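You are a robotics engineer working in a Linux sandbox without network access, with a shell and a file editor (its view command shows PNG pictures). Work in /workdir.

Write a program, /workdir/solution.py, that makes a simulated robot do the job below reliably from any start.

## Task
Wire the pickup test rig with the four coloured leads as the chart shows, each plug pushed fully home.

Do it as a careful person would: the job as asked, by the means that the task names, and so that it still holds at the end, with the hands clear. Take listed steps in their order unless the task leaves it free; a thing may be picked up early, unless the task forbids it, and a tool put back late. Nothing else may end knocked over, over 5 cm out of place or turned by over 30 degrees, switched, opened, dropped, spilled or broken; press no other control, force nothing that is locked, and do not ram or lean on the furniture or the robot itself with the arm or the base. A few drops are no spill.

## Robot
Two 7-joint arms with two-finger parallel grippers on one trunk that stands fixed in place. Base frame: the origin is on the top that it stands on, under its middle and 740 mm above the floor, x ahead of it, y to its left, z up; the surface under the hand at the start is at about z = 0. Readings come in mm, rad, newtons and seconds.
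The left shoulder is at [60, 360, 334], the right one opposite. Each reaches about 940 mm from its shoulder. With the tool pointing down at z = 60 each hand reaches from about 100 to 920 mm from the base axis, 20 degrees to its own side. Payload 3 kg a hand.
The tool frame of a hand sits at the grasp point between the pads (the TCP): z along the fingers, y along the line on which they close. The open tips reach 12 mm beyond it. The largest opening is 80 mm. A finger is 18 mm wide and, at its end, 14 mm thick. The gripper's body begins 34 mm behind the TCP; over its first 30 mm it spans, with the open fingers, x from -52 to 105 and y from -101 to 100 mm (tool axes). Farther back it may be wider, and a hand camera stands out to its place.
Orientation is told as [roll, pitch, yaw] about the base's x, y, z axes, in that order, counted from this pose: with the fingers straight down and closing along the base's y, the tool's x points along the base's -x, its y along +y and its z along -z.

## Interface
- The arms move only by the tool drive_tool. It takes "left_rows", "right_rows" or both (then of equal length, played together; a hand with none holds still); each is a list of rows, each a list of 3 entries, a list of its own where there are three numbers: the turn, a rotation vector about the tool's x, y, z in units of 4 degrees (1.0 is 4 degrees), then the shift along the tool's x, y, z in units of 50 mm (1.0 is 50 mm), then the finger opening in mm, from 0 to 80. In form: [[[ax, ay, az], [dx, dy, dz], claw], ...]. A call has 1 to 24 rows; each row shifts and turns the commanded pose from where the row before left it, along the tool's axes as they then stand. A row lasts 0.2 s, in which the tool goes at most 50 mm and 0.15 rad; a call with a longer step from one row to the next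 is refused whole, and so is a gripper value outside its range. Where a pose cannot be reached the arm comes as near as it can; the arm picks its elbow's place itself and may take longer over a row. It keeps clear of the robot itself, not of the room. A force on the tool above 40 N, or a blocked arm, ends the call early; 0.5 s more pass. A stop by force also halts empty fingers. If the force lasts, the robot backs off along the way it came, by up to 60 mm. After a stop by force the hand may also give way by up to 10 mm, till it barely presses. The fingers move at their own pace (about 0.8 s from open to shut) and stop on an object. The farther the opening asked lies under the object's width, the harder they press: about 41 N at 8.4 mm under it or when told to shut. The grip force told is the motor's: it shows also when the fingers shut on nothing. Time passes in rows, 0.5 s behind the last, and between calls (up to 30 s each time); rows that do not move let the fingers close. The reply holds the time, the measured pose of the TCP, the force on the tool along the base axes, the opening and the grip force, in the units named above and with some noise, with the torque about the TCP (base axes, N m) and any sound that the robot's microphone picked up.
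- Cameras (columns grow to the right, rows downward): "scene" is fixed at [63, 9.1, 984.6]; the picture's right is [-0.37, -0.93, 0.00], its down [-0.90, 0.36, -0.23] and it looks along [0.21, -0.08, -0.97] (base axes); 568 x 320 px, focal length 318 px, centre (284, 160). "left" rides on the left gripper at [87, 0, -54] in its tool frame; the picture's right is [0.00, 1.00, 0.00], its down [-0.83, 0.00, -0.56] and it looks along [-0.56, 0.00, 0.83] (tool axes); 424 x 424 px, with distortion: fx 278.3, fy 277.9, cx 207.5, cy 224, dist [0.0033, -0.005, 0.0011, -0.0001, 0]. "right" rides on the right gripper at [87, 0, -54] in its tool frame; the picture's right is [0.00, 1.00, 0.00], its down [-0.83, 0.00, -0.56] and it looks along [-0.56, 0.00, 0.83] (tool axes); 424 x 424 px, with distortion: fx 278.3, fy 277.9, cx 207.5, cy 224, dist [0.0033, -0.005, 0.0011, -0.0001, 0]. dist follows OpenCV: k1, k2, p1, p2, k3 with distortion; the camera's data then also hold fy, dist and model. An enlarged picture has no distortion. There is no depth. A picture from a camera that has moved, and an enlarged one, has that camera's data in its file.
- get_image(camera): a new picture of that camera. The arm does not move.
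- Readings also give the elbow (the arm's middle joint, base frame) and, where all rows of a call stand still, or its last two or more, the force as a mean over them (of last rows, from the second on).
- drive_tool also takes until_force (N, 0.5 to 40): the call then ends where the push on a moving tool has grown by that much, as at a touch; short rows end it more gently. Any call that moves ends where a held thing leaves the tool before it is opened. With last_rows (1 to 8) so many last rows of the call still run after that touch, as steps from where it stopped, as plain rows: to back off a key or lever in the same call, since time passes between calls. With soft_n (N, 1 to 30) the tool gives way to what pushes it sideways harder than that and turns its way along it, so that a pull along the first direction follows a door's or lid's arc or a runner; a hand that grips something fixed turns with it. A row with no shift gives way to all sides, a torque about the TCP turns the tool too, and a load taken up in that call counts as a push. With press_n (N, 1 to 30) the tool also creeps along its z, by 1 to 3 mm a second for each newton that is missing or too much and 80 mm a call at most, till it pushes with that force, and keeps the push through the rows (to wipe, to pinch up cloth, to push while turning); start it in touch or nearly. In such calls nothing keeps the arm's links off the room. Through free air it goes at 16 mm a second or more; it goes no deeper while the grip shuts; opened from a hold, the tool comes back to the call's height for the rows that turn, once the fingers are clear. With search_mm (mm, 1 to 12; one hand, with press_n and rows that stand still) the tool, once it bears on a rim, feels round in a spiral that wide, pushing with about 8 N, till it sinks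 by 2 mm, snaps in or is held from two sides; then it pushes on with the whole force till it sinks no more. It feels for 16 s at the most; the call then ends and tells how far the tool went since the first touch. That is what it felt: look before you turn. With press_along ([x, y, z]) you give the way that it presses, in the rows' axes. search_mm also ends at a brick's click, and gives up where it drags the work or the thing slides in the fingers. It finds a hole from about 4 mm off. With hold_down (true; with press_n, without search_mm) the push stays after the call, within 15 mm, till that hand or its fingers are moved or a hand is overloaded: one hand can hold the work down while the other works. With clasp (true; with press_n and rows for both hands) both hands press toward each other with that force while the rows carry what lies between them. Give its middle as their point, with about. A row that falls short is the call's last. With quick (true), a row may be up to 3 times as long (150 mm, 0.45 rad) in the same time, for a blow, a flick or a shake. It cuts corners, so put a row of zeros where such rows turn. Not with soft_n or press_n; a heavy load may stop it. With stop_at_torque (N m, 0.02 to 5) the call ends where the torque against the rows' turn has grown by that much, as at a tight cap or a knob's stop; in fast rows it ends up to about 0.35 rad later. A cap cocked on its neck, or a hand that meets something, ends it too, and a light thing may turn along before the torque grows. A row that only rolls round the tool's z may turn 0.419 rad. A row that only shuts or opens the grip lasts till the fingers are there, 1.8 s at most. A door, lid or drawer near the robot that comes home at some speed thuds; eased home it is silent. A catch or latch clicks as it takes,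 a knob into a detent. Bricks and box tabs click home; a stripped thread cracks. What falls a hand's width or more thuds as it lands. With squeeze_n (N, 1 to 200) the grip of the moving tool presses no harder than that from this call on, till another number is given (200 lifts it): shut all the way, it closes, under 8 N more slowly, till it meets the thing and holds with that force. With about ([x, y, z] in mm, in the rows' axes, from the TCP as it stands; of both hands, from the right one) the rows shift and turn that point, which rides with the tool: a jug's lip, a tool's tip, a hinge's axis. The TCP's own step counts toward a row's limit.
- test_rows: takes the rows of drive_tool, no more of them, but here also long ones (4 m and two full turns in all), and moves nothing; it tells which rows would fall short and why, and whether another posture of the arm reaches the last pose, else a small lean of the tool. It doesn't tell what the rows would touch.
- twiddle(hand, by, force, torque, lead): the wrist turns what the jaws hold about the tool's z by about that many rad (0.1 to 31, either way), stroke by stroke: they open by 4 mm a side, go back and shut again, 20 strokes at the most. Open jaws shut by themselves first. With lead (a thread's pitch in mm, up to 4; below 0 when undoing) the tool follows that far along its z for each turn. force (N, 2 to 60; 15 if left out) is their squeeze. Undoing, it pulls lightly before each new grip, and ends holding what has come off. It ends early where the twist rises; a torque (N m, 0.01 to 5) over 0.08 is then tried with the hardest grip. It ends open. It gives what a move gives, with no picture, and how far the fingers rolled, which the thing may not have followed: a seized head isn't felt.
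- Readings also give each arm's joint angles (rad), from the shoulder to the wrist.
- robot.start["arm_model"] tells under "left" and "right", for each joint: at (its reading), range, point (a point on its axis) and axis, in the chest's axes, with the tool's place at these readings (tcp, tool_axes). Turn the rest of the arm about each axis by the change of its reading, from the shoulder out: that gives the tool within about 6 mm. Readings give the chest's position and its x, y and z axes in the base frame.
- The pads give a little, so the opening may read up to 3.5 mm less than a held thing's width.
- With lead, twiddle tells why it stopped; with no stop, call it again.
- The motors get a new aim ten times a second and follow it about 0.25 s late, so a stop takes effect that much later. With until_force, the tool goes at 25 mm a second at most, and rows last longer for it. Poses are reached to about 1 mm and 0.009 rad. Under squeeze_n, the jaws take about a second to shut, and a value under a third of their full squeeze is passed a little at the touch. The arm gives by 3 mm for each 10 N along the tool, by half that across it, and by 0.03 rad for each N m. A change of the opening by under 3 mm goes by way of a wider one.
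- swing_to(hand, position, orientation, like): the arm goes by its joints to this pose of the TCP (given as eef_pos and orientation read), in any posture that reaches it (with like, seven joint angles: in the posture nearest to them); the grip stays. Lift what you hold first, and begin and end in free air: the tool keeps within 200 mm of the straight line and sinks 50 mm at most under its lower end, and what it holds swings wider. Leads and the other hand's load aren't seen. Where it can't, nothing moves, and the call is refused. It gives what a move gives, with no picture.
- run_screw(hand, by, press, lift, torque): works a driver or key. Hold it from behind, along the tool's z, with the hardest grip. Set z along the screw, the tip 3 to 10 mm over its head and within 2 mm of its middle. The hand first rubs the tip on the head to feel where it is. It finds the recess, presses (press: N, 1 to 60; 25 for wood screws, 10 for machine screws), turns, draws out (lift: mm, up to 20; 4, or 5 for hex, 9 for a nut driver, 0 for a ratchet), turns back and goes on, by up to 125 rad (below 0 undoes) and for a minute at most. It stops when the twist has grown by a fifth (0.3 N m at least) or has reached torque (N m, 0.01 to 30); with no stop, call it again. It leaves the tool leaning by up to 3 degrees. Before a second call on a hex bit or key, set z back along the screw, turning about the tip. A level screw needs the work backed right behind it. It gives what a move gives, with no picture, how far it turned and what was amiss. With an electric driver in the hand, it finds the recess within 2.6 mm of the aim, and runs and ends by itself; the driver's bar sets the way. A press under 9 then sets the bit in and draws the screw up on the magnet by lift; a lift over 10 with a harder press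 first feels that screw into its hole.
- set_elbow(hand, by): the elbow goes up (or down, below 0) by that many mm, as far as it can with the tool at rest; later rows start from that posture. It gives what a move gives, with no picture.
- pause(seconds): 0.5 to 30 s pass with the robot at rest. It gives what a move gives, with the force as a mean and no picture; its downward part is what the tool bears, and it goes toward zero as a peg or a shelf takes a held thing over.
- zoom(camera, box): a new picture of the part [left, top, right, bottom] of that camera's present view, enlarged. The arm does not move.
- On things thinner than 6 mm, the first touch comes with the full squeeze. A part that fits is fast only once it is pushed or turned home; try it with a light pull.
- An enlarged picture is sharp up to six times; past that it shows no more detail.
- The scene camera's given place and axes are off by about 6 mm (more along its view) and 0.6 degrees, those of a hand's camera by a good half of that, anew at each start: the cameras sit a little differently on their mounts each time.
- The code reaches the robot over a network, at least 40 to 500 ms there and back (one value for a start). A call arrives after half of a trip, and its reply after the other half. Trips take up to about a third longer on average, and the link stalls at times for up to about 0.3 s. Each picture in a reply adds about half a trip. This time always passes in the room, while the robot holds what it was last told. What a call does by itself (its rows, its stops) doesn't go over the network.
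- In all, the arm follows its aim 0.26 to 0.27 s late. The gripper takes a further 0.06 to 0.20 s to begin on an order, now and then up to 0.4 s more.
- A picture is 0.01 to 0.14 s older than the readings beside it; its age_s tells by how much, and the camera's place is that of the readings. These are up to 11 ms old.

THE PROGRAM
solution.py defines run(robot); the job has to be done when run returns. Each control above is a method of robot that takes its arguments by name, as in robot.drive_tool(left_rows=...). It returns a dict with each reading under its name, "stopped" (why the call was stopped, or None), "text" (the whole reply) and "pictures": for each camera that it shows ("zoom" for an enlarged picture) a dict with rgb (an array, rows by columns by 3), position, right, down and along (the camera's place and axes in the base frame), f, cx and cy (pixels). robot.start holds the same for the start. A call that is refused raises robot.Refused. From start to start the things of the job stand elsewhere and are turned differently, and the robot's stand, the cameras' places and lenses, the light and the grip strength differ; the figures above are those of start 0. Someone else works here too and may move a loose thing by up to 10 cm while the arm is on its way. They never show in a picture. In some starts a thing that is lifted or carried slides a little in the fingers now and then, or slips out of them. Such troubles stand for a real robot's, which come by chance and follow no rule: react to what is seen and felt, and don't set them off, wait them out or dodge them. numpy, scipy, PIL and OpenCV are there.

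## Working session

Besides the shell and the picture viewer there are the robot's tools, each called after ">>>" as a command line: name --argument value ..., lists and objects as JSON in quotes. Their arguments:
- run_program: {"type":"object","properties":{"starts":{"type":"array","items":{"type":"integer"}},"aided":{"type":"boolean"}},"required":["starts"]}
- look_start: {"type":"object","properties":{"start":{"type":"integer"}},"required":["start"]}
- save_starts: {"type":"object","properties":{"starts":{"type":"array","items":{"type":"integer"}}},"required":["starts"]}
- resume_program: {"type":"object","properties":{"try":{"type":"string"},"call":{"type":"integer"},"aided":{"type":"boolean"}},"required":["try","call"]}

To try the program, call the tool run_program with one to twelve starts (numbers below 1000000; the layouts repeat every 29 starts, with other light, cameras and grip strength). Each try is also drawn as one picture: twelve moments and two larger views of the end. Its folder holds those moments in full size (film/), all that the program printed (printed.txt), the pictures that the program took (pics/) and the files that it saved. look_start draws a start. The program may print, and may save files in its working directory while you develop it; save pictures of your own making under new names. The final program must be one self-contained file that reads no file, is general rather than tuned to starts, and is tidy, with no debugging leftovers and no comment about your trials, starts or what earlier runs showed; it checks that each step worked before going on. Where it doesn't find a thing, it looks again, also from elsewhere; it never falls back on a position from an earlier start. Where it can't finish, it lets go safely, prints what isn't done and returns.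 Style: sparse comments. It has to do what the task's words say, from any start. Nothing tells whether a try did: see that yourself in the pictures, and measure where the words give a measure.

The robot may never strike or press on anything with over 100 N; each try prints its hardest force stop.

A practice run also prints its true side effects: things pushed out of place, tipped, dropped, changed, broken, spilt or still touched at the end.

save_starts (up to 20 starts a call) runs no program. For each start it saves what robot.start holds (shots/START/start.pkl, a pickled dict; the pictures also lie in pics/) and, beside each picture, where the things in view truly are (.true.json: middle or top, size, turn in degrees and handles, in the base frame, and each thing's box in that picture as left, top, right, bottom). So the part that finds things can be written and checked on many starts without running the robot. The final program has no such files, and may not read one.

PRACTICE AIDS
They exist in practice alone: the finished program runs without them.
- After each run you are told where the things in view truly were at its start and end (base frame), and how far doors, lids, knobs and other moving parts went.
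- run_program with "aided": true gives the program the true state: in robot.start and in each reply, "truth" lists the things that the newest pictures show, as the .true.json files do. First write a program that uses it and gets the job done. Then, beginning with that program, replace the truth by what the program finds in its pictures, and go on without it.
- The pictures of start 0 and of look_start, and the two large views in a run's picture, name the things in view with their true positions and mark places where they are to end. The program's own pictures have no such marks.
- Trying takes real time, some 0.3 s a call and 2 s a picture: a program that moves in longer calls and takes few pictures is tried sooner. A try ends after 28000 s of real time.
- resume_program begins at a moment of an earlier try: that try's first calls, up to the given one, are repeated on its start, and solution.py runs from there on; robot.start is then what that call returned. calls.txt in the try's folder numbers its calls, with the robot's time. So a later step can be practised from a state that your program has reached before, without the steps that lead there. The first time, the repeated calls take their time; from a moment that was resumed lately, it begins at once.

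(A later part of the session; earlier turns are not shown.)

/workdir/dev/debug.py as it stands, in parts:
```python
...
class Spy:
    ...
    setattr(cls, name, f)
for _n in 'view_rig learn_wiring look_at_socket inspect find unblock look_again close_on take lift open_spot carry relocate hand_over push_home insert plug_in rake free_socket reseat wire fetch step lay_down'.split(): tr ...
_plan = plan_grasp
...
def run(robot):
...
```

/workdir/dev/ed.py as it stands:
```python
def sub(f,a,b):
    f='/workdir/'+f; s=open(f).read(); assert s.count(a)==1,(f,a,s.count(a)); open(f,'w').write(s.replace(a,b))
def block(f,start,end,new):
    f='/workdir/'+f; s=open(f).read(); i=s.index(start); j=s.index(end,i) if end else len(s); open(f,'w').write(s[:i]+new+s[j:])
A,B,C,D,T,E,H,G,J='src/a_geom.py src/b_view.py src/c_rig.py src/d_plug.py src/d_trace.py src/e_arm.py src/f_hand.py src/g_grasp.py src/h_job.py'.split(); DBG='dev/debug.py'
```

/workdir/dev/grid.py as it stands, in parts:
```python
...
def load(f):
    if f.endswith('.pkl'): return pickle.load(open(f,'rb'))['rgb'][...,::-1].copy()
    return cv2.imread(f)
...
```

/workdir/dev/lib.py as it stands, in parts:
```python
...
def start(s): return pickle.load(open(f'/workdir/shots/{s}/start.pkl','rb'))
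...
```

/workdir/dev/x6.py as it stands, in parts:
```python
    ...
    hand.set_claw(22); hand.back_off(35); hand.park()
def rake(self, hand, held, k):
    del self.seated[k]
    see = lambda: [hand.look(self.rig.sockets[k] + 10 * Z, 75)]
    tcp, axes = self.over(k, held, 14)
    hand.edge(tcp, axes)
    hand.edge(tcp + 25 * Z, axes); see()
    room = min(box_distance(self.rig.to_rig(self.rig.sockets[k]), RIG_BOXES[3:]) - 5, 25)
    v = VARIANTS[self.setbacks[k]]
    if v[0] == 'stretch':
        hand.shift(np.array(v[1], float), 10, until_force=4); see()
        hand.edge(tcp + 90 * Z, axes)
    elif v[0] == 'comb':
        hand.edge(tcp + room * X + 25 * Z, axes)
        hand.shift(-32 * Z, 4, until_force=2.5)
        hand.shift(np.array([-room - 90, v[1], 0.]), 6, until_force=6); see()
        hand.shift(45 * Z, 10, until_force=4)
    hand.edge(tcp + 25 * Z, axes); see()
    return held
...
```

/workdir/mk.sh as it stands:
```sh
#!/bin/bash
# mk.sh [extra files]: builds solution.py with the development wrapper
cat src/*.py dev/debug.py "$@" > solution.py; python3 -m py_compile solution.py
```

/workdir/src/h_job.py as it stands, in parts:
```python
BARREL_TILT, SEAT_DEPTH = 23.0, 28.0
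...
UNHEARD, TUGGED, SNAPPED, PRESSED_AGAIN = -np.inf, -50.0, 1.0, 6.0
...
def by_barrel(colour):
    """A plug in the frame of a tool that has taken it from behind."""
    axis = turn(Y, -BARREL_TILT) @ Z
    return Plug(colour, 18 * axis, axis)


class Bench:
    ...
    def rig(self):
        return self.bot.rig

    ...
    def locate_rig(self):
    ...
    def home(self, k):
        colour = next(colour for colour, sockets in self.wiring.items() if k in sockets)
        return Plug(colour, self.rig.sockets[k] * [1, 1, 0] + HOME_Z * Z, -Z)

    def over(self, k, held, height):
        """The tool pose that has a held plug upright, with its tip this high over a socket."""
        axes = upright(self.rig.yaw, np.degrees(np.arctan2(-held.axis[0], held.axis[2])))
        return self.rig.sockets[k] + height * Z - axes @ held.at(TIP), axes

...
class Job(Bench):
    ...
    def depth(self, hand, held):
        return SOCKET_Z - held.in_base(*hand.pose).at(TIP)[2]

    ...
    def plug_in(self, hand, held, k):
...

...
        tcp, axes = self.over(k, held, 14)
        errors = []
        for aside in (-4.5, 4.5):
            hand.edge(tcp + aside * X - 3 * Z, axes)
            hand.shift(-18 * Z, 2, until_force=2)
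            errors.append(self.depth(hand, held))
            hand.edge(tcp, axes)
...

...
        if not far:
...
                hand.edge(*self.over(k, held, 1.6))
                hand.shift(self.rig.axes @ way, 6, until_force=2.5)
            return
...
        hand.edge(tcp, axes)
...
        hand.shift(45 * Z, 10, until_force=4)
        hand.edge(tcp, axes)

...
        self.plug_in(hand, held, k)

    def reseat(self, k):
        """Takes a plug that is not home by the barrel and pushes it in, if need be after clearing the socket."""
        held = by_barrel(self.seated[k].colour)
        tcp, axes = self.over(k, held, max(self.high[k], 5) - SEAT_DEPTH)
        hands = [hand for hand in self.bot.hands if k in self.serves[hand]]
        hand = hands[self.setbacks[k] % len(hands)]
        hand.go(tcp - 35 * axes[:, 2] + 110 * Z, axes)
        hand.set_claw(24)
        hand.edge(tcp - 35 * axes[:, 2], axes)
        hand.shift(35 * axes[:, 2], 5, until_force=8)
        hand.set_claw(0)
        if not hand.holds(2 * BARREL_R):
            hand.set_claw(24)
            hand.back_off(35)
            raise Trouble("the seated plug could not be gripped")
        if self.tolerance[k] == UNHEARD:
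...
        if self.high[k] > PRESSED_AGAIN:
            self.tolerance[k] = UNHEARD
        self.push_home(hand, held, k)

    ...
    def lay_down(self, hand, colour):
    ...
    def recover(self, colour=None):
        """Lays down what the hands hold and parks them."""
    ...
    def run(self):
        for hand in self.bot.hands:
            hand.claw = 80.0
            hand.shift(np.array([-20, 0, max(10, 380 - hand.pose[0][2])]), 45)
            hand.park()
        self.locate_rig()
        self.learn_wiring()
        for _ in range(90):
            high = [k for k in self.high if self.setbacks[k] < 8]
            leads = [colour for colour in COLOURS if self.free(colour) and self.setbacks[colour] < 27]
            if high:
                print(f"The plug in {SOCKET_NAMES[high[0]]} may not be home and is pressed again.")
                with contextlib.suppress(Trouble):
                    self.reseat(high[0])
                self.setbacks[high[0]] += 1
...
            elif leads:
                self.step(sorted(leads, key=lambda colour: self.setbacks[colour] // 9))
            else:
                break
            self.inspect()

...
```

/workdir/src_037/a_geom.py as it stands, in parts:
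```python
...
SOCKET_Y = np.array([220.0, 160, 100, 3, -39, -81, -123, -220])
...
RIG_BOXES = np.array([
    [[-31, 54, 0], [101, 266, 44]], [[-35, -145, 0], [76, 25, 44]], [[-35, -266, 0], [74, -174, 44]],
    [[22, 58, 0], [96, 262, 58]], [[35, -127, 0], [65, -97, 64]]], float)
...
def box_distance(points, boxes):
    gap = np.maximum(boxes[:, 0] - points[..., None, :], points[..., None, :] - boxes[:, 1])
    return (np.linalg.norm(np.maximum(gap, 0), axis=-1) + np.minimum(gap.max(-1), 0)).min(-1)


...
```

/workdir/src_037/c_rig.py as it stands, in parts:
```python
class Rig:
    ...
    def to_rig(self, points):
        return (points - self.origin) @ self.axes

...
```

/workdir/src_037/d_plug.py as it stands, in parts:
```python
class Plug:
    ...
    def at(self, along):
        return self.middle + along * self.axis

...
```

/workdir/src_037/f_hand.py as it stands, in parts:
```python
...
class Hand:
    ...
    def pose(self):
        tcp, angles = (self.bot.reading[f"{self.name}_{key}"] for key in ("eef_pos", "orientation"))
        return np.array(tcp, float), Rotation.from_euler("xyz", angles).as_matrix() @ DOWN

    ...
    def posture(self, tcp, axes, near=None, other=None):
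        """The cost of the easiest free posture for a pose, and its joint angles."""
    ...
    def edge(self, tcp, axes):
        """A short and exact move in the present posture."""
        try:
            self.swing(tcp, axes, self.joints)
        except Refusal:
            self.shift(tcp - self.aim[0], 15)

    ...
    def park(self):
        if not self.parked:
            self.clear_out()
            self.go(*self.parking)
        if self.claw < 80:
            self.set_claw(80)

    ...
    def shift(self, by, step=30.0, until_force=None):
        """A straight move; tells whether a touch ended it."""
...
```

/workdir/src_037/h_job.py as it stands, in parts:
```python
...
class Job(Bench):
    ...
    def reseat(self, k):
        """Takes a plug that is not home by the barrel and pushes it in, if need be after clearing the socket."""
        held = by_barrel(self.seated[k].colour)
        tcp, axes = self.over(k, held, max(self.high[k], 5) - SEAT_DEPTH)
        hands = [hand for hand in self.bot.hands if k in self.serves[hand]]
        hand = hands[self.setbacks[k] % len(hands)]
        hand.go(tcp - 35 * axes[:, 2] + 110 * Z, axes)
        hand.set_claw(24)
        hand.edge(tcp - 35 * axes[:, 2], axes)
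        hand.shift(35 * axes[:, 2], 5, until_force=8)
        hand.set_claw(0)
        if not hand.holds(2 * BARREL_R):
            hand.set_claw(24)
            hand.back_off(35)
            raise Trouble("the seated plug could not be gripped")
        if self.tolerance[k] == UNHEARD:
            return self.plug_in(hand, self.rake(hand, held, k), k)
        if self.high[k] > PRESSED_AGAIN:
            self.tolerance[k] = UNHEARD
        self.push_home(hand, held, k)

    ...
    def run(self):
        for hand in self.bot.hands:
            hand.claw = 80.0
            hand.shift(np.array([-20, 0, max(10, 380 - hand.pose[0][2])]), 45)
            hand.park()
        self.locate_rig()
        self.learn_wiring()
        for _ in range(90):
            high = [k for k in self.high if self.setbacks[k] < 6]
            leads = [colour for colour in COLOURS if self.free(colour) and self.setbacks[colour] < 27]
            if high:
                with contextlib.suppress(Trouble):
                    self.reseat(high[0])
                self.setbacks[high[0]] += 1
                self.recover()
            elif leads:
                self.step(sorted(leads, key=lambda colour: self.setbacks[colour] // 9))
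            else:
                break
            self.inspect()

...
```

View /workdir/v/t.png

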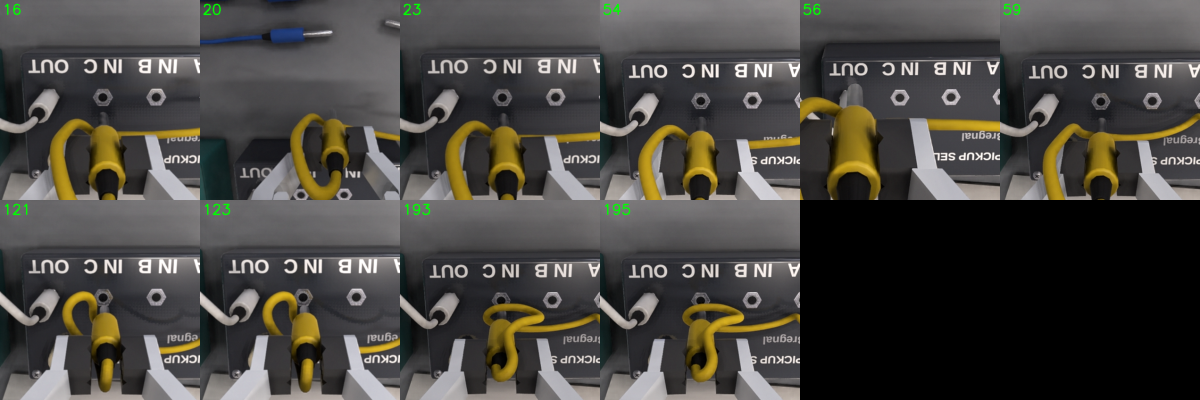

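```bash
cd /workdir
cat > /tmp/e3.py <<'E'
exec(open('dev/ed.py').read())
block(J,'    def rake(self, hand, held, k):','    def reseat(self, k):','''    def feel_tip(self, hand, held, k):
        """Corrects a held plug's place in the fingers by touching the socket's nut with its tip."""
        tcp, axes = self.over(k, held, 14)
        errors = []
        for aside in (-4.5, 4.5):
            hand.edge(tcp + aside * X - 3 * Z, axes)
            hand.shift(-18 * Z, 2, until_force=2)
            errors.append(self.depth(hand, held))
            hand.edge(tcp, axes)
        return Plug(held.colour, held.at(-max((error for error in errors if error < 4), default=0)), held.axis)

    def rake(self, hand, held, k, far):
        """Sweeps cables off a socket with a plug's tip: all round, or from behind to beyond the boxes' front."""
        room = min(box_distance(self.rig.to_rig(self.rig.sockets[k]), RIG_BOXES[3:]) - 5, 28)
        if not far:
            for way in (room * X, -28 * X, 15 * Y, -15 * Y):
                hand.edge(*self.over(k, held, 1.6))
                hand.shift(self.rig.axes @ way, 6, until_force=2.5)
            return
        tcp, axes = self.over(k, held, 40)
        hand.edge(tcp, axes)
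        hand.edge(tcp + room * self.rig.axes[:, 0], axes)
        hand.shift(-38 * Z, 4, until_force=2.5)
        hand.shift(self.rig.axes @ [-room - 90, np.clip(60 - SOCKET_Y[k], -30, 30), 0], 6, until_force=6)
        hand.shift(45 * Z, 10, until_force=4)
        hand.edge(tcp, axes)

    def free_socket(self, hand, held, k):
        """Draws out a plug that stands on a cable and tries anew. Against a loop of its own cable it is laid down."""
        del self.seated[k], self.tolerance[k]
        hand.edge(*self.over(k, held, 14))
        remedy = self.setbacks[k] % 3
        if remedy == 2:
            return self.lay_down(hand, held.colour)
        held = self.feel_tip(hand, held, k)
        self.rake(hand, held, k, far=remedy == 0)
        self.plug_in(hand, held, k)

''')
sub(J,'''            return self.plug_in(hand, self.rake(hand, held, k), k)''','''            return self.free_socket(hand, held, k)''')
sub(J,'''self.setbacks[k] < 6]''','''self.setbacks[k] < 8]''')
sub(J,'''                self.recover()
            elif leads:''','''                self.recover(self.home(high[0]).colour)
            elif leads:''')
sub(DBG,'plug_in rake reseat','plug_in rake free_socket reseat')
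E
python3 /tmp/e3.py; cat > dev/x7.py <<'E'
def main(job):
    for hand in job.bot.hands:
        hand.claw = 80.0
        hand.shift(np.array([-20, 0, max(10, 380 - hand.pose[0][2])]), 45)
        hand.park()
    job.locate_rig()
E
./mk.sh dev/x7.py; awk 'length>120' src/*.py
```

```text
(no output)
```

>>> run_program --starts '[1041,1051]' --aided true

```text
start 1041: the program ran to its end; ended at 54 s after 28 calls; force stops 0; side effects: none; picture: runs/042_start1041/film.png
truly, at the start (base frame, mm): red patch lead middle [257.0, 53.0, 3.0]; red jack plug middle [214.0, -77.0, 7.0], turned 177.0 degrees; red jack plug middle [253.0, -83.0, 7.0], turned -120.0 degrees; yellow patch lead middle [285.0, 106.0, 5.0]; yellow jack plug middle [338.0, -20.0, 7.0], turned -155.0 degrees; yellow jack plug middle [357.0, -6.0, 7.0], turned -156.0 degrees; blue patch lead middle [244.0, -342.0, 3.0]; blue jack plug middle [217.0, -208.0, 7.0], turned -5.0 degrees; blue jack plug middle [256.0, -205.0, 7.0], turned -11.0 degrees; white patch lead middle [337.0, -358.0, 3.0]; white jack plug middle [306.0, -224.0, 7.0], turned -3.0 degrees; white jack plug middle [346.0, -221.0, 7.0], turned -3.0 degrees; wiring chart middle [616.0, -95.0, 133.0], turned -95.0 degrees
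truly, at the end (base frame, mm): red patch lead middle [257.0, 53.0, 3.0]; red jack plug middle [214.0, -77.0, 7.0], turned 177.0 degrees; red jack plug middle [253.0, -83.0, 7.0], turned -120.0 degrees; yellow patch lead middle [285.0, 106.0, 5.0]; yellow jack plug middle [338.0, -20.0, 7.0], turned -155.0 degrees; yellow jack plug middle [357.0, -6.0, 7.0], turned -156.0 degrees; blue patch lead middle [244.0, -342.0, 3.0]; blue jack plug middle [217.0, -208.0, 7.0], turned -5.0 degrees; blue jack plug middle [256.0, -205.0, 7.0], turned -11.0 degrees; white patch lead middle [337.0, -358.0, 3.0]; white jack plug middle [306.0, -224.0, 7.0], turned -3.0 degrees; white jack plug middle [346.0, -221.0, 7.0], turned -3.0 degrees
Not done: no lead is wired.
{}

start 1051: the program ran to its end; ended at 45 s after 30 calls; force stops 0; side effects: none; picture: runs/042_start1051/film.png
truly, at the start (base frame, mm): red patch lead middle [63.0, 94.0, 3.0]; red jack plug middle [110.0, -35.0, 7.0], turned -145.0 degrees; red jack plug middle [145.0, -16.0, 7.0], turned 5.0 degrees; yellow patch lead middle [198.0, 126.0, 3.0]; yellow jack plug middle [257.0, 3.0, 7.0], turned -139.0 degrees; yellow jack plug middle [290.0, 25.0, 7.0], turned -133.0 degrees; blue patch lead middle [194.0, -340.0, 3.0]; blue jack plug middle [176.0, -204.0, 7.0], turned -9.0 degrees; blue jack plug middle [216.0, -204.0, 7.0], turned -15.0 degrees; white patch lead middle [268.0, -308.0, 3.0]; white jack plug middle [264.0, -171.0, 7.0], turned -14.0 degrees; white jack plug middle [304.0, -176.0, 7.0], turned -14.0 degrees; wiring chart middle [547.0, -165.0, 133.0], turned -95.0 degrees
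truly, at the end (base frame, mm): red patch lead middle [63.0, 94.0, 3.0]; red jack plug middle [110.0, -35.0, 7.0], turned -145.0 degrees; red jack plug middle [145.0, -16.0, 7.0], turned 5.0 degrees; yellow patch lead middle [198.0, 126.0, 3.0]; yellow jack plug middle [257.0, 3.0, 7.0], turned -139.0 degrees; yellow jack plug middle [290.0, 25.0, 7.0], turned -133.0 degrees; blue patch lead middle [194.0, -340.0, 3.0]; blue jack plug middle [176.0, -204.0, 7.0], turned -9.0 degrees; blue jack plug middle [216.0, -204.0, 7.0], turned -15.0 degrees; white patch lead middle [268.0, -308.0, 3.0]; white jack plug middle [264.0, -171.0, 7.0], turned -14.0 degrees; white jack plug middle [304.0, -176.0, 7.0], turned -14.0 degrees
Not done: no lead is wired.
{}
```

```bash
cd /workdir; cat > dev/mkres3.py <<'E'
# mkres3.py CALIB_RUNDIR "SEATED" K -> dev/res3.py: resumes the real job with a calibration from a short logged run (dev/x7.py)
import sys,pickle,numpy as np
st=pickle.load(open('/workdir/shots/0/start.pkl','rb')); d=pickle.load(open(f'/workdir/runs/{sys.argv[1]}/dbg.pkl','rb'))
def plain(v): return v.tolist() if isinstance(v,np.ndarray) else {k:plain(x) for k,x in v.items()} if isinstance(v,dict) else [plain(x) for x in v] if isinstance(v,(list,tuple)) else float(v) if isinstance(v,np.floating) else v
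open('/workdir/dev/res3.py','w').write('RES = %r\nSEATED, K = %s, %s\n'%(plain(dict(arm_model=st['arm_model'],cams=d['cams'],rig=d['rig'])),sys.argv[2],sys.argv[3])+'''
_spy_init = Spy.__init__
def _res_init(s, robot):
    _spy_init(s, robot); s.start = dict(robot.start); s.start['arm_model'] = RES['arm_model']
    s.start['pictures'] = {c: robot.get_image(camera=c)['pictures'][c] for c in ('left', 'right')}
Spy.__init__ = _res_init
def main(job):
    job.bot.rig = Rig(*RES['rig'])
    for h in job.bot.hands:
        for k, v in RES['cams'][h.name].items(): setattr(h.camera, k, np.array(v) if isinstance(v, list) else v)
        job.serves[h] = [k for k in range(8) if all(h.posture(*job.over(k, by_barrel(None), z))[0] < 4 for z in (115, -SEAT_DEPTH))]
    job.wiring = dict(white=[6, 7], yellow=[1, 5], red=[0, 4], blue=[2, 3])
    for k in SEATED: job.seated[k] = job.home(k); job.tolerance[k] = SNAPPED
    job.tolerance[K] = UNHEARD
    job.locate_rig = lambda: None; job.learn_wiring = job.inspect
    Job.run(job)
''')
E
python3 dev/mkres3.py 042_start1041 "[6,7,1,5]" 5; ./mk.sh dev/res3.py
```

```text
(no output)
```

>>> resume_program --try "038_start1041" --call 360 --aided true

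```text
start 1041: the program ran to its end; ended at 1349 s after 340 calls; force stops 0; side effects: none; picture: runs/043_start1041/film.png
truly, at the start (base frame, mm): red patch lead middle [257.0, 53.0, 3.0]; red jack plug middle [214.0, -77.0, 7.0], turned 177.0 degrees; red jack plug middle [253.0, -83.0, 7.0], turned -120.0 degrees; yellow patch lead middle [285.0, 106.0, 5.0]; yellow jack plug middle [338.0, -20.0, 7.0], turned -155.0 degrees; yellow jack plug middle [357.0, -6.0, 7.0], turned -156.0 degrees; blue patch lead middle [244.0, -342.0, 3.0]; blue jack plug middle [217.0, -208.0, 7.0], turned -5.0 degrees; blue jack plug middle [256.0, -205.0, 7.0], turned -11.0 degrees; white patch lead middle [337.0, -358.0, 3.0]; white jack plug middle [306.0, -224.0, 7.0], turned -3.0 degrees; white jack plug middle [346.0, -221.0, 7.0], turned -3.0 degrees; wiring chart middle [616.0, -95.0, 133.0], turned -95.0 degrees
truly, at the end (base frame, mm): red patch lead middle [365.0, -20.0, 75.0]; red jack plug middle [410.0, -159.0, 51.0], turned 14.0 degrees; red jack plug middle [410.0, 100.0, 51.0], turned 88.0 degrees; yellow patch lead middle [400.0, -95.0, 77.0]; yellow jack plug middle [410.0, 40.0, 51.0], turned 91.0 degrees; yellow jack plug middle [410.0, -201.0, 51.0], turned 68.0 degrees; blue patch lead middle [343.0, -97.0, 110.0]; blue jack plug middle [410.0, -20.0, 51.0], turned 145.0 degrees; blue jack plug middle [410.0, -117.0, 51.0], turned 87.0 degrees; white patch lead middle [341.0, -308.0, 106.0]; white jack plug middle [410.0, -340.0, 51.0], turned 86.0 degrees; white jack plug middle [410.0, -243.0, 51.0], turned 46.0 degrees
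The plug in selector IN C may not be home and is pressed again.
The plug in selector IN C may not be home and is pressed again.
The plug in selector IN C may not be home and is pressed again.
All plugs are home.
{5: 3}
```

```bash
cd /workdir; R=$(ls runs | tail -1); sed 's/ q \[[^]]*\]//' runs/$R/log.txt | cut -c1-120 | grep "!!\|> reseat\|> rake\|> lay_down\|> insert\|> relocate\|seated " | head -40; python3 dev/mkres3.py 042_start1051 "[6,7,1,5,0,4]" 4; ./mk.sh dev/res3.py
```

```text
 15 700.0    seated [1, 5, 6, 7] {5: np.float64(3.2336604716248445)}
 15 700.0 > reseat [5]
 27 723.3 > rake [left <yellow [-8.2  0.  19.2] [-0.391  0.     0.921] 0.00> 5]
 60 791.2    seated [1, 5, 6, 7] {5: np.float64(1.2387240311012686)}
 60 791.2 > reseat [5]
 72 813.9 > rake [right <yellow [-8.   0.  18.9] [-0.391  0.     0.921] 0.00> 5]
107 877.7    seated [1, 5, 6, 7] {5: np.float64(1.9961809016980867)}
107 877.7 > reseat [5]
113 892.8 > lay_down [left yellow]
128 929.9    seated [1, 6, 7] {}
153 989.1 > insert [left <yellow [-6.   0.  16.9] [-0.392 -0.     0.92 ] 0.78> 5]
169 1016.4    seated [1, 5, 6, 7] {}
196 1072.7 > insert [left <red [-6.9 -0.  16.2] [-0.385  0.     0.923] 0.90> 0]
212 1098.7    seated [0, 1, 5, 6, 7] {}
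235 1150.8 > insert [left <red [-8.  -0.  16.1] [-0.392  0.     0.92 ] 0.89> 4]
251 1178.3    seated [0, 1, 4, 5, 6, 7] {}
276 1231.3 > insert [right <blue [-7.7  0.  16.6] [-0.393 -0.     0.919] 0.92> 3]
293 1261.3    seated [0, 1, 3, 4, 5, 6, 7] {}
322 1318.3 > insert [right <blue [-7.3 -0.  17. ] [-0.389  0.     0.921] 0.92> 2]
338 1344.8    seated [0, 1, 2, 3, 4, 5, 6, 7] {}
```

>>> resume_program --try "038_start1051" --call 317 --aided true

```text
start 1051: the program ran to its end; ended at 736 s after 132 calls; force stops 0; side effects: none; picture: runs/044_start1051/film.png
truly, at the start (base frame, mm): red patch lead middle [63.0, 94.0, 3.0]; red jack plug middle [110.0, -35.0, 7.0], turned -145.0 degrees; red jack plug middle [145.0, -16.0, 7.0], turned 5.0 degrees; yellow patch lead middle [198.0, 126.0, 3.0]; yellow jack plug middle [257.0, 3.0, 7.0], turned -139.0 degrees; yellow jack plug middle [290.0, 25.0, 7.0], turned -133.0 degrees; blue patch lead middle [194.0, -340.0, 3.0]; blue jack plug middle [176.0, -204.0, 7.0], turned -9.0 degrees; blue jack plug middle [216.0, -204.0, 7.0], turned -15.0 degrees; white patch lead middle [268.0, -308.0, 3.0]; white jack plug middle [264.0, -171.0, 7.0], turned -14.0 degrees; white jack plug middle [304.0, -176.0, 7.0], turned -14.0 degrees; wiring chart middle [547.0, -165.0, 133.0], turned -95.0 degrees
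truly, at the end (base frame, mm): red patch lead middle [363.0, 12.0, 86.0]; red jack plug middle [360.0, -109.0, 51.0], turned -173.0 degrees; red jack plug middle [360.0, 150.0, 51.0], turned -88.0 degrees; yellow patch lead middle [361.0, -27.0, 70.0]; yellow jack plug middle [360.0, 90.0, 51.0], turned 89.0 degrees; yellow jack plug middle [360.0, -151.0, 51.0], turned 133.0 degrees; blue patch lead middle [294.0, -42.0, 137.0]; blue jack plug middle [360.0, 30.0, 51.0], turned 82.0 degrees; blue jack plug middle [360.0, -67.0, 51.0], turned 89.0 degrees; white patch lead middle [309.0, -248.0, 154.0]; white jack plug middle [360.0, -290.0, 51.0], turned 84.0 degrees; white jack plug middle [360.0, -193.0, 51.0], turned 44.0 degrees
The plug in selector IN B may not be home and is pressed again.
All plugs are home.
{4: 1}
```

```bash
cd /workdir; cat > /tmp/e4.py <<'E'
exec(open('dev/ed.py').read())
sub(J,'del self.seated[k], self.tolerance[k]','del self.seated[k]')
E
python3 /tmp/e4.py; cat src/*.py > solution.py; python3 -c "import solution"; awk 'length>120' solution.py | wc -l; cp solution.py final_045.py
```

```text
0
```

>>> run_program --starts '[1052,1053,1054,1055,1056,1057,1058,1059,1060,1061,1062,1063]' --aided false

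```text
start 1052: the program ran to its end; ended at 698 s after 393 calls; force stops 0; side effects: none; picture: runs/045_start1052/film.png
truly, at the start (base frame, mm): red patch lead middle [238.0, 119.0, 3.0]; red jack plug middle [173.0, -1.0, 7.0], turned 167.0 degrees; red jack plug middle [210.0, -15.0, 7.0], turned -43.0 degrees; yellow patch lead middle [326.0, 111.0, 3.0]; yellow jack plug middle [286.0, -20.0, 7.0], turned 178.0 degrees; yellow jack plug middle [325.0, -26.0, 7.0], turned -176.0 degrees; blue patch lead middle [230.0, -289.0, 4.0]; blue jack plug middle [214.0, -157.0, 7.0], turned -11.0 degrees; blue jack plug middle [258.0, -151.0, 7.0], turned 1.0 degrees; white patch lead middle [241.0, -308.0, 5.0]; white jack plug middle [309.0, -189.0, 7.0], turned 99.0 degrees; white jack plug middle [341.0, -215.0, 7.0], turned 143.0 degrees; wiring chart middle [612.0, -139.0, 133.0], turned -94.0 degrees
truly, at the end (base frame, mm): red patch lead middle [364.0, 28.0, 79.0]; red jack plug middle [410.0, -109.0, 51.0], turned 14.0 degrees; red jack plug middle [410.0, 150.0, 51.0], turned 91.0 degrees; yellow patch lead middle [368.0, -17.0, 67.0]; yellow jack plug middle [410.0, -151.0, 51.0], turned 5.0 degrees; yellow jack plug middle [410.0, 90.0, 51.0], turned 88.0 degrees; blue patch lead middle [343.0, -46.0, 117.0]; blue jack plug middle [410.0, 30.0, 51.0], turned 130.0 degrees; blue jack plug middle [410.0, -67.0, 51.0], turned 91.0 degrees; white patch lead middle [349.0, -257.0, 139.0]; white jack plug middle [410.0, -290.0, 51.0], turned 91.0 degrees; white jack plug middle [410.0, -193.0, 51.0], turned 51.0 degrees
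All plugs are home.

start 1053: the program ran to its end; ended at 596 s after 364 calls; force stops 0; side effects: none; picture: runs/045_start1053/film.png
truly, at the start (base frame, mm): red patch lead middle [267.0, 151.0, 4.0]; red jack plug middle [214.0, 21.0, 7.0], turned -22.0 degrees; red jack plug middle [255.0, 20.0, 7.0], turned -18.0 degrees; yellow patch lead middle [320.0, 95.0, 8.0]; yellow jack plug middle [300.0, -38.0, 7.0], turned -6.0 degrees; yellow jack plug middle [339.0, -42.0, 7.0], turned 3.0 degrees; blue patch lead middle [248.0, -346.0, 3.0]; blue jack plug middle [201.0, -218.0, 7.0], turned 3.0 degrees; blue jack plug middle [240.0, -209.0, 7.0], turned -3.0 degrees; white patch lead middle [319.0, -310.0, 3.0]; white jack plug middle [285.0, -178.0, 7.0], turned -2.0 degrees; white jack plug middle [325.0, -174.0, 7.0], turned -2.0 degrees; wiring chart middle [626.0, -42.0, 133.0], turned -91.0 degrees; pickup cover middle [385.0, 355.0, 17.0], turned -90.0 degrees
truly, at the end (base frame, mm): red patch lead middle [380.0, 22.0, 65.0]; red jack plug middle [410.0, 150.0, 51.0], turned 164.0 degrees; red jack plug middle [410.0, -109.0, 51.0], turned 95.0 degrees; yellow patch lead middle [386.0, -16.0, 68.0]; yellow jack plug middle [410.0, 90.0, 51.0], turned 60.0 degrees; yellow jack plug middle [410.0, -151.0, 51.0], turned 29.0 degrees; blue patch lead middle [405.0, -30.0, 175.0]; blue jack plug middle [410.0, -67.0, 51.0], turned 87.0 degrees; blue jack plug middle [410.0, 30.0, 51.0], turned -59.0 degrees; white patch lead middle [344.0, -262.0, 123.0]; white jack plug middle [410.0, -193.0, 51.0], turned 166.0 degrees; white jack plug middle [410.0, -290.0, 51.0], turned 92.0 degrees
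All plugs are home.

start 1054: the program ran to its end; ended at 644 s after 408 calls; force stops 0; side effects: none; picture: runs/045_start1054/film.png
truly, at the start (base frame, mm): red patch lead middle [274.0, 172.0, 3.0]; red jack plug middle [206.0, 54.0, 7.0], turned 167.0 degrees; red jack plug middle [243.0, 39.0, 7.0], turned -47.0 degrees; yellow patch lead middle [351.0, 110.0, 3.0]; yellow jack plug middle [322.0, -15.0, 7.0], turned 165.0 degrees; yellow jack plug middle [359.0, -28.0, 7.0], turned -37.0 degrees; blue patch lead middle [229.0, -340.0, 3.0]; blue jack plug middle [178.0, -212.0, 7.0], turned 5.0 degrees; blue jack plug middle [217.0, -203.0, 7.0], turned -1.0 degrees; white patch lead middle [332.0, -296.0, 3.0]; white jack plug middle [297.0, -168.0, 7.0], turned 11.0 degrees; white jack plug middle [336.0, -158.0, 7.0], turned 10.0 degrees; wiring chart middle [627.0, -77.0, 133.0], turned -92.0 degrees; pickup cover middle [385.0, 355.0, 17.0], turned -90.0 degrees
truly, at the end (base frame, mm): red patch lead middle [361.0, 28.0, 86.0]; red jack plug middle [410.0, -109.0, 51.0], turned 11.0 degrees; red jack plug middle [410.0, 150.0, 51.0], turned 91.0 degrees; yellow patch lead middle [374.0, -19.0, 77.0]; yellow jack plug middle [410.0, 90.0, 51.0], turned 92.0 degrees; yellow jack plug middle [410.0, -151.0, 51.0], turned 114.0 degrees; blue patch lead middle [359.0, -24.0, 148.0]; blue jack plug middle [410.0, -67.0, 51.0], turned 92.0 degrees; blue jack plug middle [410.0, 30.0, 51.0], turned -63.0 degrees; white patch lead middle [347.0, -242.0, 138.0]; white jack plug middle [410.0, -193.0, 51.0], turned 172.0 degrees; white jack plug middle [410.0, -290.0, 51.0], turned 86.0 degrees
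All plugs are home.

start 1055: the program ran to its end; ended at 769 s after 491 calls; force stops 0; side effects: none; picture: runs/045_start1055/film.png
truly, at the start (base frame, mm): red patch lead middle [231.0, 106.0, 3.0]; red jack plug middle [198.0, -26.0, 7.0], turned -179.0 degrees; red jack plug middle [238.0, -30.0, 7.0], turned -29.0 degrees; yellow patch lead middle [342.0, 147.0, 3.0]; yellow jack plug middle [318.0, 12.0, 7.0], turned -175.0 degrees; yellow jack plug middle [358.0, 11.0, 7.0], turned -168.0 degrees; blue patch lead middle [278.0, -392.0, 3.0]; blue jack plug middle [225.0, -266.0, 7.0], turned 6.0 degrees; blue jack plug middle [264.0, -256.0, 7.0], turned -13.0 degrees; white patch lead middle [303.0, -276.0, 3.0]; white jack plug middle [303.0, -141.0, 7.0], turned -35.0 degrees; white jack plug middle [337.0, -162.0, 7.0], turned -41.0 degrees; wiring chart middle [615.0, -126.0, 133.0], turned -89.0 degrees
truly, at the end (base frame, mm): red patch lead middle [359.0, 31.0, 83.0]; red jack plug middle [410.0, -109.0, 51.0], turned -5.0 degrees; red jack plug middle [410.0, 150.0, 51.0], turned 89.0 degrees; yellow patch lead middle [375.0, -26.0, 77.0]; yellow jack plug middle [410.0, 90.0, 51.0], turned 91.0 degrees; yellow jack plug middle [410.0, -151.0, 51.0], turned 135.0 degrees; blue patch lead middle [347.0, -45.0, 137.0]; blue jack plug middle [410.0, 30.0, 51.0], turned 99.0 degrees; blue jack plug middle [410.0, -67.0, 51.0], turned 88.0 degrees; white patch lead middle [419.0, -300.0, 80.0]; white jack plug middle [410.0, -193.0, 51.0], turned 90.0 degrees; white jack plug middle [410.0, -290.0, 51.0], turned 116.0 degrees
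The white lead needs another try: the fingers did not get hold of the lead.
All plugs are home.

start 1056: the program ran to its end; ended at 782 s after 440 calls; force stops 0; side effects: none; picture: runs/045_start1056/film.png
truly, at the start (base frame, mm): red patch lead middle [225.0, 109.0, 3.0]; red jack plug middle [178.0, -20.0, 7.0], turned 175.0 degrees; red jack plug middle [217.0, -28.0, 7.0], turned -35.0 degrees; yellow patch lead middle [353.0, 129.0, 3.0]; yellow jack plug middle [329.0, -3.0, 7.0], turned 175.0 degrees; yellow jack plug middle [369.0, -9.0, 7.0], turned -179.0 degrees; blue patch lead middle [227.0, -295.0, 3.0]; blue jack plug middle [214.0, -159.0, 7.0], turned -11.0 degrees; blue jack plug middle [254.0, -161.0, 7.0], turned -17.0 degrees; white patch lead middle [351.0, -358.0, 3.0]; white jack plug middle [308.0, -228.0, 7.0], turned 2.0 degrees; white jack plug middle [348.0, -221.0, 7.0], turned 2.0 degrees; wiring chart middle [628.0, -66.0, 133.0], turned -91.0 degrees
truly, at the end (base frame, mm): red patch lead middle [360.0, 30.0, 83.0]; red jack plug middle [410.0, -109.0, 51.0], turned -9.0 degrees; red jack plug middle [410.0, 150.0, 51.0], turned 86.0 degrees; yellow patch lead middle [373.0, -23.0, 74.0]; yellow jack plug middle [410.0, 90.0, 51.0], turned 90.0 degrees; yellow jack plug middle [410.0, -151.0, 51.0], turned 119.0 degrees; blue patch lead middle [343.0, -46.0, 117.0]; blue jack plug middle [410.0, 30.0, 51.0], turned 135.0 degrees; blue jack plug middle [410.0, -67.0, 51.0], turned 90.0 degrees; white patch lead middle [351.0, -256.0, 143.0]; white jack plug middle [410.0, -290.0, 51.0], turned 82.0 degrees; white jack plug middle [410.0, -193.0, 51.0], turned 49.0 degrees
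All plugs are home.

start 1057: the program ran to its end; ended at 722 s after 401 calls; force stops 0; side effects: none; picture: runs/045_start1057/film.png
truly, at the start (base frame, mm): red patch lead middle [159.0, 150.0, 3.0]; red jack plug middle [197.0, 18.0, 7.0], turned -148.0 degrees; red jack plug middle [233.0, 35.0, 7.0], turned 2.0 degrees; yellow patch lead middle [302.0, 142.0, 3.0]; yellow jack plug middle [314.0, 6.0, 7.0], turned -160.0 degrees; yellow jack plug middle [353.0, 15.0, 7.0], turned -153.0 degrees; blue patch lead middle [212.0, -248.0, 4.0]; blue jack plug middle [201.0, -109.0, 7.0], turned 177.0 degrees; blue jack plug middle [239.0, -117.0, 7.0], turned 177.0 degrees; white patch lead middle [243.0, -233.0, 6.0]; white jack plug middle [272.0, -110.0, 8.0], turned 161.0 degrees; white jack plug middle [306.0, -107.0, 7.0], turned 153.0 degrees; wiring chart middle [613.0, 6.0, 133.0], turned -88.0 degrees
truly, at the end (base frame, mm): red patch lead middle [358.0, 30.0, 88.0]; red jack plug middle [410.0, -109.0, 51.0], turned 12.0 degrees; red jack plug middle [410.0, 150.0, 51.0], turned 86.0 degrees; yellow patch lead middle [374.0, -27.0, 78.0]; yellow jack plug middle [410.0, 90.0, 51.0], turned 89.0 degrees; yellow jack plug middle [410.0, -151.0, 51.0], turned 134.0 degrees; blue patch lead middle [386.0, -85.0, 120.0]; blue jack plug middle [410.0, 30.0, 51.0], turned 138.0 degrees; blue jack plug middle [410.0, -67.0, 51.0], turned 173.0 degrees; white patch lead middle [381.0, -196.0, 113.0]; white jack plug middle [410.0, -290.0, 51.0], turned -171.0 degrees; white jack plug middle [410.0, -193.0, 51.0], turned -100.0 degrees
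All plugs are home.

start 1058: the program ran to its end; ended at 614 s after 389 calls; force stops 0; side effects: none; picture: runs/045_start1058/film.png
truly, at the start (base frame, mm): red patch lead middle [301.0, 77.0, 8.0]; red jack plug middle [208.0, -21.0, 7.0], turned 147.0 degrees; red jack plug middle [241.0, -43.0, 7.0], turned 155.0 degrees; yellow patch lead middle [264.0, 147.0, 3.0]; yellow jack plug middle [304.0, 16.0, 7.0], turned -150.0 degrees; yellow jack plug middle [340.0, 33.0, 7.0], turned -139.0 degrees; blue patch lead middle [227.0, -350.0, 3.0]; blue jack plug middle [194.0, -217.0, 7.0], turned -3.0 degrees; blue jack plug middle [234.0, -213.0, 7.0], turned -9.0 degrees; white patch lead middle [353.0, -304.0, 3.0]; white jack plug middle [313.0, -179.0, 7.0], turned 17.0 degrees; white jack plug middle [351.0, -165.0, 7.0], turned 14.0 degrees; wiring chart middle [618.0, -74.0, 133.0], turned -91.0 degrees
truly, at the end (base frame, mm): red patch lead middle [383.0, 22.0, 98.0]; red jack plug middle [410.0, -109.0, 51.0], turned -27.0 degrees; red jack plug middle [410.0, 150.0, 51.0], turned -83.0 degrees; yellow patch lead middle [370.0, -28.0, 89.0]; yellow jack plug middle [410.0, 90.0, 51.0], turned 90.0 degrees; yellow jack plug middle [410.0, -151.0, 51.0], turned 140.0 degrees; blue patch lead middle [344.0, -49.0, 131.0]; blue jack plug middle [410.0, 30.0, 51.0], turned 99.0 degrees; blue jack plug middle [410.0, -67.0, 51.0], turned 89.0 degrees; white patch lead middle [344.0, -265.0, 97.0]; white jack plug middle [410.0, -290.0, 51.0], turned 92.0 degrees; white jack plug middle [410.0, -193.0, 51.0], turned 81.0 degrees
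All plugs are home.

start 1059: the program ran to its end; ended at 703 s after 434 calls; force stops 0; side effects: none; picture: runs/045_start1059/film.png
truly, at the start (base frame, mm): red patch lead middle [208.0, 114.0, 3.0]; red jack plug middle [175.0, -18.0, 7.0], turned -179.0 degrees; red jack plug middle [215.0, -22.0, 7.0], turned -29.0 degrees; yellow patch lead middle [363.0, 186.0, 3.0]; yellow jack plug middle [322.0, 63.0, 7.0], turned 161.0 degrees; yellow jack plug middle [359.0, 47.0, 7.0], turned -49.0 degrees; blue patch lead middle [210.0, -279.0, 3.0]; blue jack plug middle [176.0, -148.0, 7.0], turned -5.0 degrees; blue jack plug middle [211.0, -141.0, 7.0], turned -105.0 degrees; white patch lead middle [293.0, -315.0, 6.0]; white jack plug middle [328.0, -182.0, 7.0], turned -12.0 degrees; white jack plug middle [358.0, -202.0, 8.0], turned -18.0 degrees; wiring chart middle [602.0, -122.0, 133.0], turned -92.0 degrees; pickup cover middle [385.0, 355.0, 17.0], turned -90.0 degrees
truly, at the end (base frame, mm): red patch lead middle [357.0, 31.0, 92.0]; red jack plug middle [410.0, -109.0, 51.0], turned 4.0 degrees; red jack plug middle [410.0, 150.0, 51.0], turned 89.0 degrees; yellow patch lead middle [370.0, -21.0, 88.0]; yellow jack plug middle [410.0, 90.0, 51.0], turned 90.0 degrees; yellow jack plug middle [410.0, -151.0, 51.0], turned 101.0 degrees; blue patch lead middle [352.0, -37.0, 145.0]; blue jack plug middle [410.0, -67.0, 51.0], turned 90.0 degrees; blue jack plug middle [410.0, 30.0, 51.0], turned -43.0 degrees; white patch lead middle [364.0, -231.0, 161.0]; white jack plug middle [410.0, -290.0, 51.0], turned -91.0 degrees; white jack plug middle [410.0, -193.0, 51.0], turned -28.0 degrees
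All plugs are home.

start 1060: the program ran to its end; ended at 781 s after 501 calls; force stops 0; side effects: none; picture: runs/045_start1060/film.png
truly, at the start (base frame, mm): red patch lead middle [264.0, 74.0, 5.0]; red jack plug middle [176.0, -34.0, 7.0], turned -27.0 degrees; red jack plug middle [214.0, -50.0, 7.0], turned -34.0 degrees; yellow patch lead middle [301.0, 125.0, 4.0]; yellow jack plug middle [319.0, -11.0, 7.0], turned -170.0 degrees; yellow jack plug middle [358.0, 1.0, 7.0], turned -162.0 degrees; blue patch lead middle [217.0, -427.0, 3.0]; blue jack plug middle [213.0, -290.0, 7.0], turned -16.0 degrees; blue jack plug middle [253.0, -294.0, 7.0], turned -28.0 degrees; white patch lead middle [288.0, -323.0, 3.0]; white jack plug middle [321.0, -189.0, 7.0], turned -35.0 degrees; white jack plug middle [355.0, -210.0, 7.0], turned 153.0 degrees; wiring chart middle [626.0, -144.0, 133.0], turned -89.0 degrees
truly, at the end (base frame, mm): red patch lead middle [382.0, -48.0, 110.0]; red jack plug middle [410.0, 100.0, 51.0], turned 12.0 degrees; red jack plug middle [410.0, -159.0, 51.0], turned 68.0 degrees; yellow patch lead middle [377.0, -68.0, 121.0]; yellow jack plug middle [410.0, 40.0, 51.0], turned 98.0 degrees; yellow jack plug middle [410.0, -201.0, 51.0], turned 155.0 degrees; blue patch lead middle [353.0, -98.0, 145.0]; blue jack plug middle [410.0, -20.0, 51.0], turned 105.0 degrees; blue jack plug middle [410.0, -117.0, 51.0], turned 91.0 degrees; white patch lead middle [446.0, -323.0, 70.0]; white jack plug middle [410.0, -243.0, 51.0], turned 86.0 degrees; white jack plug middle [410.0, -340.0, 51.0], turned 90.0 degrees
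The white lead needs another try: the plug is not where it was seen.
The plug in meter IN may not be home and is pressed again.
All plugs are home.

start 1061: the program ran to its end; ended at 1461 s after 1199 calls; force stops 3, the hardest at 72 N; side effects: none; picture: runs/045_start1061/film.png
truly, at the start (base frame, mm): red patch lead middle [190.0, 58.0, 5.0]; red jack plug middle [154.0, -71.0, 8.0], turned 10.0 degrees; red jack plug middle [207.0, -74.0, 7.0], turned -174.0 degrees; yellow patch lead middle [302.0, 127.0, 3.0]; yellow jack plug middle [317.0, -7.0, 7.0], turned -111.0 degrees; yellow jack plug middle [354.0, 0.0, 7.0], turned -126.0 degrees; blue patch lead middle [276.0, -334.0, 3.0]; blue jack plug middle [210.0, -214.0, 7.0], turned 11.0 degrees; blue jack plug middle [248.0, -200.0, 7.0], turned 5.0 degrees; white patch lead middle [358.0, -304.0, 24.0]; white jack plug middle [305.0, -186.0, 7.0], turned -158.0 degrees; white jack plug middle [343.0, -171.0, 7.0], turned -157.0 degrees; wiring chart middle [617.0, -187.0, 133.0], turned -93.0 degrees
truly, at the end (base frame, mm): red patch lead middle [485.0, -35.0, 57.0]; red jack plug middle [510.0, -187.0, 8.0], turned 121.0 degrees; red jack plug middle [410.0, 100.0, 52.0], turned 90.0 degrees; yellow patch lead middle [377.0, -82.0, 81.0]; yellow jack plug middle [410.0, 40.0, 51.0], turned 94.0 degrees; yellow jack plug middle [410.0, -201.0, 51.0], turned 130.0 degrees; blue patch lead middle [372.0, -77.0, 167.0]; blue jack plug middle [410.0, -117.0, 51.0], turned 86.0 degrees; blue jack plug middle [410.0, -20.0, 51.0], turned -5.0 degrees; white patch lead middle [367.0, -320.0, 68.0]; white jack plug middle [410.0, -340.0, 51.0], turned 138.0 degrees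; white jack plug middle [410.0, -243.0, 51.0], turned 93.0 degrees
The red lead needs another try: the red cable cannot be gripped.
The red lead needs another try: the red cable cannot be gripped.
The red lead needs another try: the red cable cannot be gripped.
The red lead needs another try: the red cable cannot be gripped.
The red lead needs another try: the red cable cannot be gripped.
The red lead needs another try: the red cable cannot be gripped.
The red lead needs another try: the red cable cannot be gripped.
The red lead needs another try: the red cable cannot be gripped.
The red lead needs another try: the red cable cannot be gripped.
The red lead needs another try: the red cable cannot be gripped.
The red lead needs another try: the red cable cannot be gripped.
The red lead needs another try: the red cable cannot be gripped.
The red lead needs another try: the red cable cannot be gripped.
The red lead needs another try: the red cable cannot be gripped.
The red lead needs another try: the red cable cannot be gripped.
The red lead needs another try: the red cable cannot be gripped.
The red lead needs another try: the red cable cannot be gripped.
The red lead needs another try: the red cable cannot be gripped.
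The red lead needs another try: the red cable cannot be gripped.
The red lead needs another try: the red cable cannot be gripped.
The red lead needs another try: the red cable cannot be gripped.
The red lead needs another try: the red cable cannot be gripped.
The red lead needs another try: the red cable cannot be gripped.
The red lead needs another try: the red cable cannot be gripped.
The red lead needs another try: the red cable cannot be gripped.
The red lead needs another try: the red cable cannot be gripped.
Not done: the red plug in selector IN B.

start 1062: the program ran to its end; ended at 637 s after 370 calls; force stops 0; side effects: none; picture: runs/045_start1062/film.png
truly, at the start (base frame, mm): red patch lead middle [166.0, 100.0, 3.0]; red jack plug middle [164.0, -37.0, 7.0], turned -166.0 degrees; red jack plug middle [203.0, -32.0, 7.0], turned -16.0 degrees; yellow patch lead middle [348.0, 168.0, 3.0]; yellow jack plug middle [306.0, 37.0, 7.0], turned 177.0 degrees; yellow jack plug middle [346.0, 31.0, 7.0], turned -176.0 degrees; blue patch lead middle [219.0, -284.0, 3.0]; blue jack plug middle [176.0, -154.0, 7.0], turned 1.0 degrees; blue jack plug middle [215.0, -147.0, 7.0], turned -5.0 degrees; white patch lead middle [299.0, -237.0, 3.0]; white jack plug middle [283.0, -101.0, 7.0], turned -10.0 degrees; white jack plug middle [323.0, -102.0, 7.0], turned -9.0 degrees; wiring chart middle [623.0, -69.0, 133.0], turned -92.0 degrees; pickup cover middle [385.0, 355.0, 17.0], turned -90.0 degrees; pole piece board middle [325.0, 355.0, 7.0], turned -90.0 degrees
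truly, at the end (base frame, mm): red patch lead middle [359.0, 31.0, 88.0]; red jack plug middle [410.0, -109.0, 51.0], turned 9.0 degrees; red jack plug middle [410.0, 150.0, 51.0], turned 86.0 degrees; yellow patch lead middle [374.0, -28.0, 79.0]; yellow jack plug middle [410.0, 90.0, 51.0], turned 91.0 degrees; yellow jack plug middle [410.0, -151.0, 51.0], turned 139.0 degrees; blue patch lead middle [344.0, -48.0, 115.0]; blue jack plug middle [410.0, 30.0, 51.0], turned 145.0 degrees; blue jack plug middle [410.0, -67.0, 51.0], turned 90.0 degrees; white patch lead middle [360.0, -268.0, 74.0]; white jack plug middle [410.0, -290.0, 51.0], turned 162.0 degrees; white jack plug middle [410.0, -193.0, 51.0], turned 93.0 degrees
All plugs are home.

start 1063: the program ran to its end; ended at 624 s after 403 calls; force stops 0; side effects: none; picture: runs/045_start1063/film.png
truly, at the start (base frame, mm): red patch lead middle [271.0, 135.0, 4.0]; red jack plug middle [189.0, 22.0, 7.0], turned -33.0 degrees; red jack plug middle [226.0, 9.0, 7.0], turned -28.0 degrees; yellow patch lead middle [334.0, 98.0, 5.0]; yellow jack plug middle [317.0, -37.0, 7.0], turned 0.0 degrees; yellow jack plug middle [358.0, -37.0, 7.0], turned 2.0 degrees; blue patch lead middle [203.0, -270.0, 3.0]; blue jack plug middle [197.0, -133.0, 7.0], turned -15.0 degrees; blue jack plug middle [237.0, -137.0, 7.0], turned -21.0 degrees; white patch lead middle [336.0, -343.0, 3.0]; white jack plug middle [291.0, -213.0, 7.0], turned 3.0 degrees; white jack plug middle [330.0, -206.0, 7.0], turned 3.0 degrees; wiring chart middle [621.0, -123.0, 133.0], turned -88.0 degrees
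truly, at the end (base frame, mm): red patch lead middle [391.0, -7.0, 86.0]; red jack plug middle [410.0, -109.0, 51.0], turned -156.0 degrees; red jack plug middle [410.0, 150.0, 51.0], turned 74.0 degrees; yellow patch lead middle [390.0, -13.0, 76.0]; yellow jack plug middle [410.0, 90.0, 51.0], turned 79.0 degrees; yellow jack plug middle [410.0, -151.0, 51.0], turned 61.0 degrees; blue patch lead middle [341.0, -42.0, 113.0]; blue jack plug middle [410.0, 30.0, 51.0], turned 142.0 degrees; blue jack plug middle [410.0, -67.0, 51.0], turned 89.0 degrees; white patch lead middle [345.0, -272.0, 114.0]; white jack plug middle [410.0, -193.0, 51.0], turned 153.0 degrees; white jack plug middle [410.0, -290.0, 51.0], turned 91.0 degrees
All plugs are home.
```

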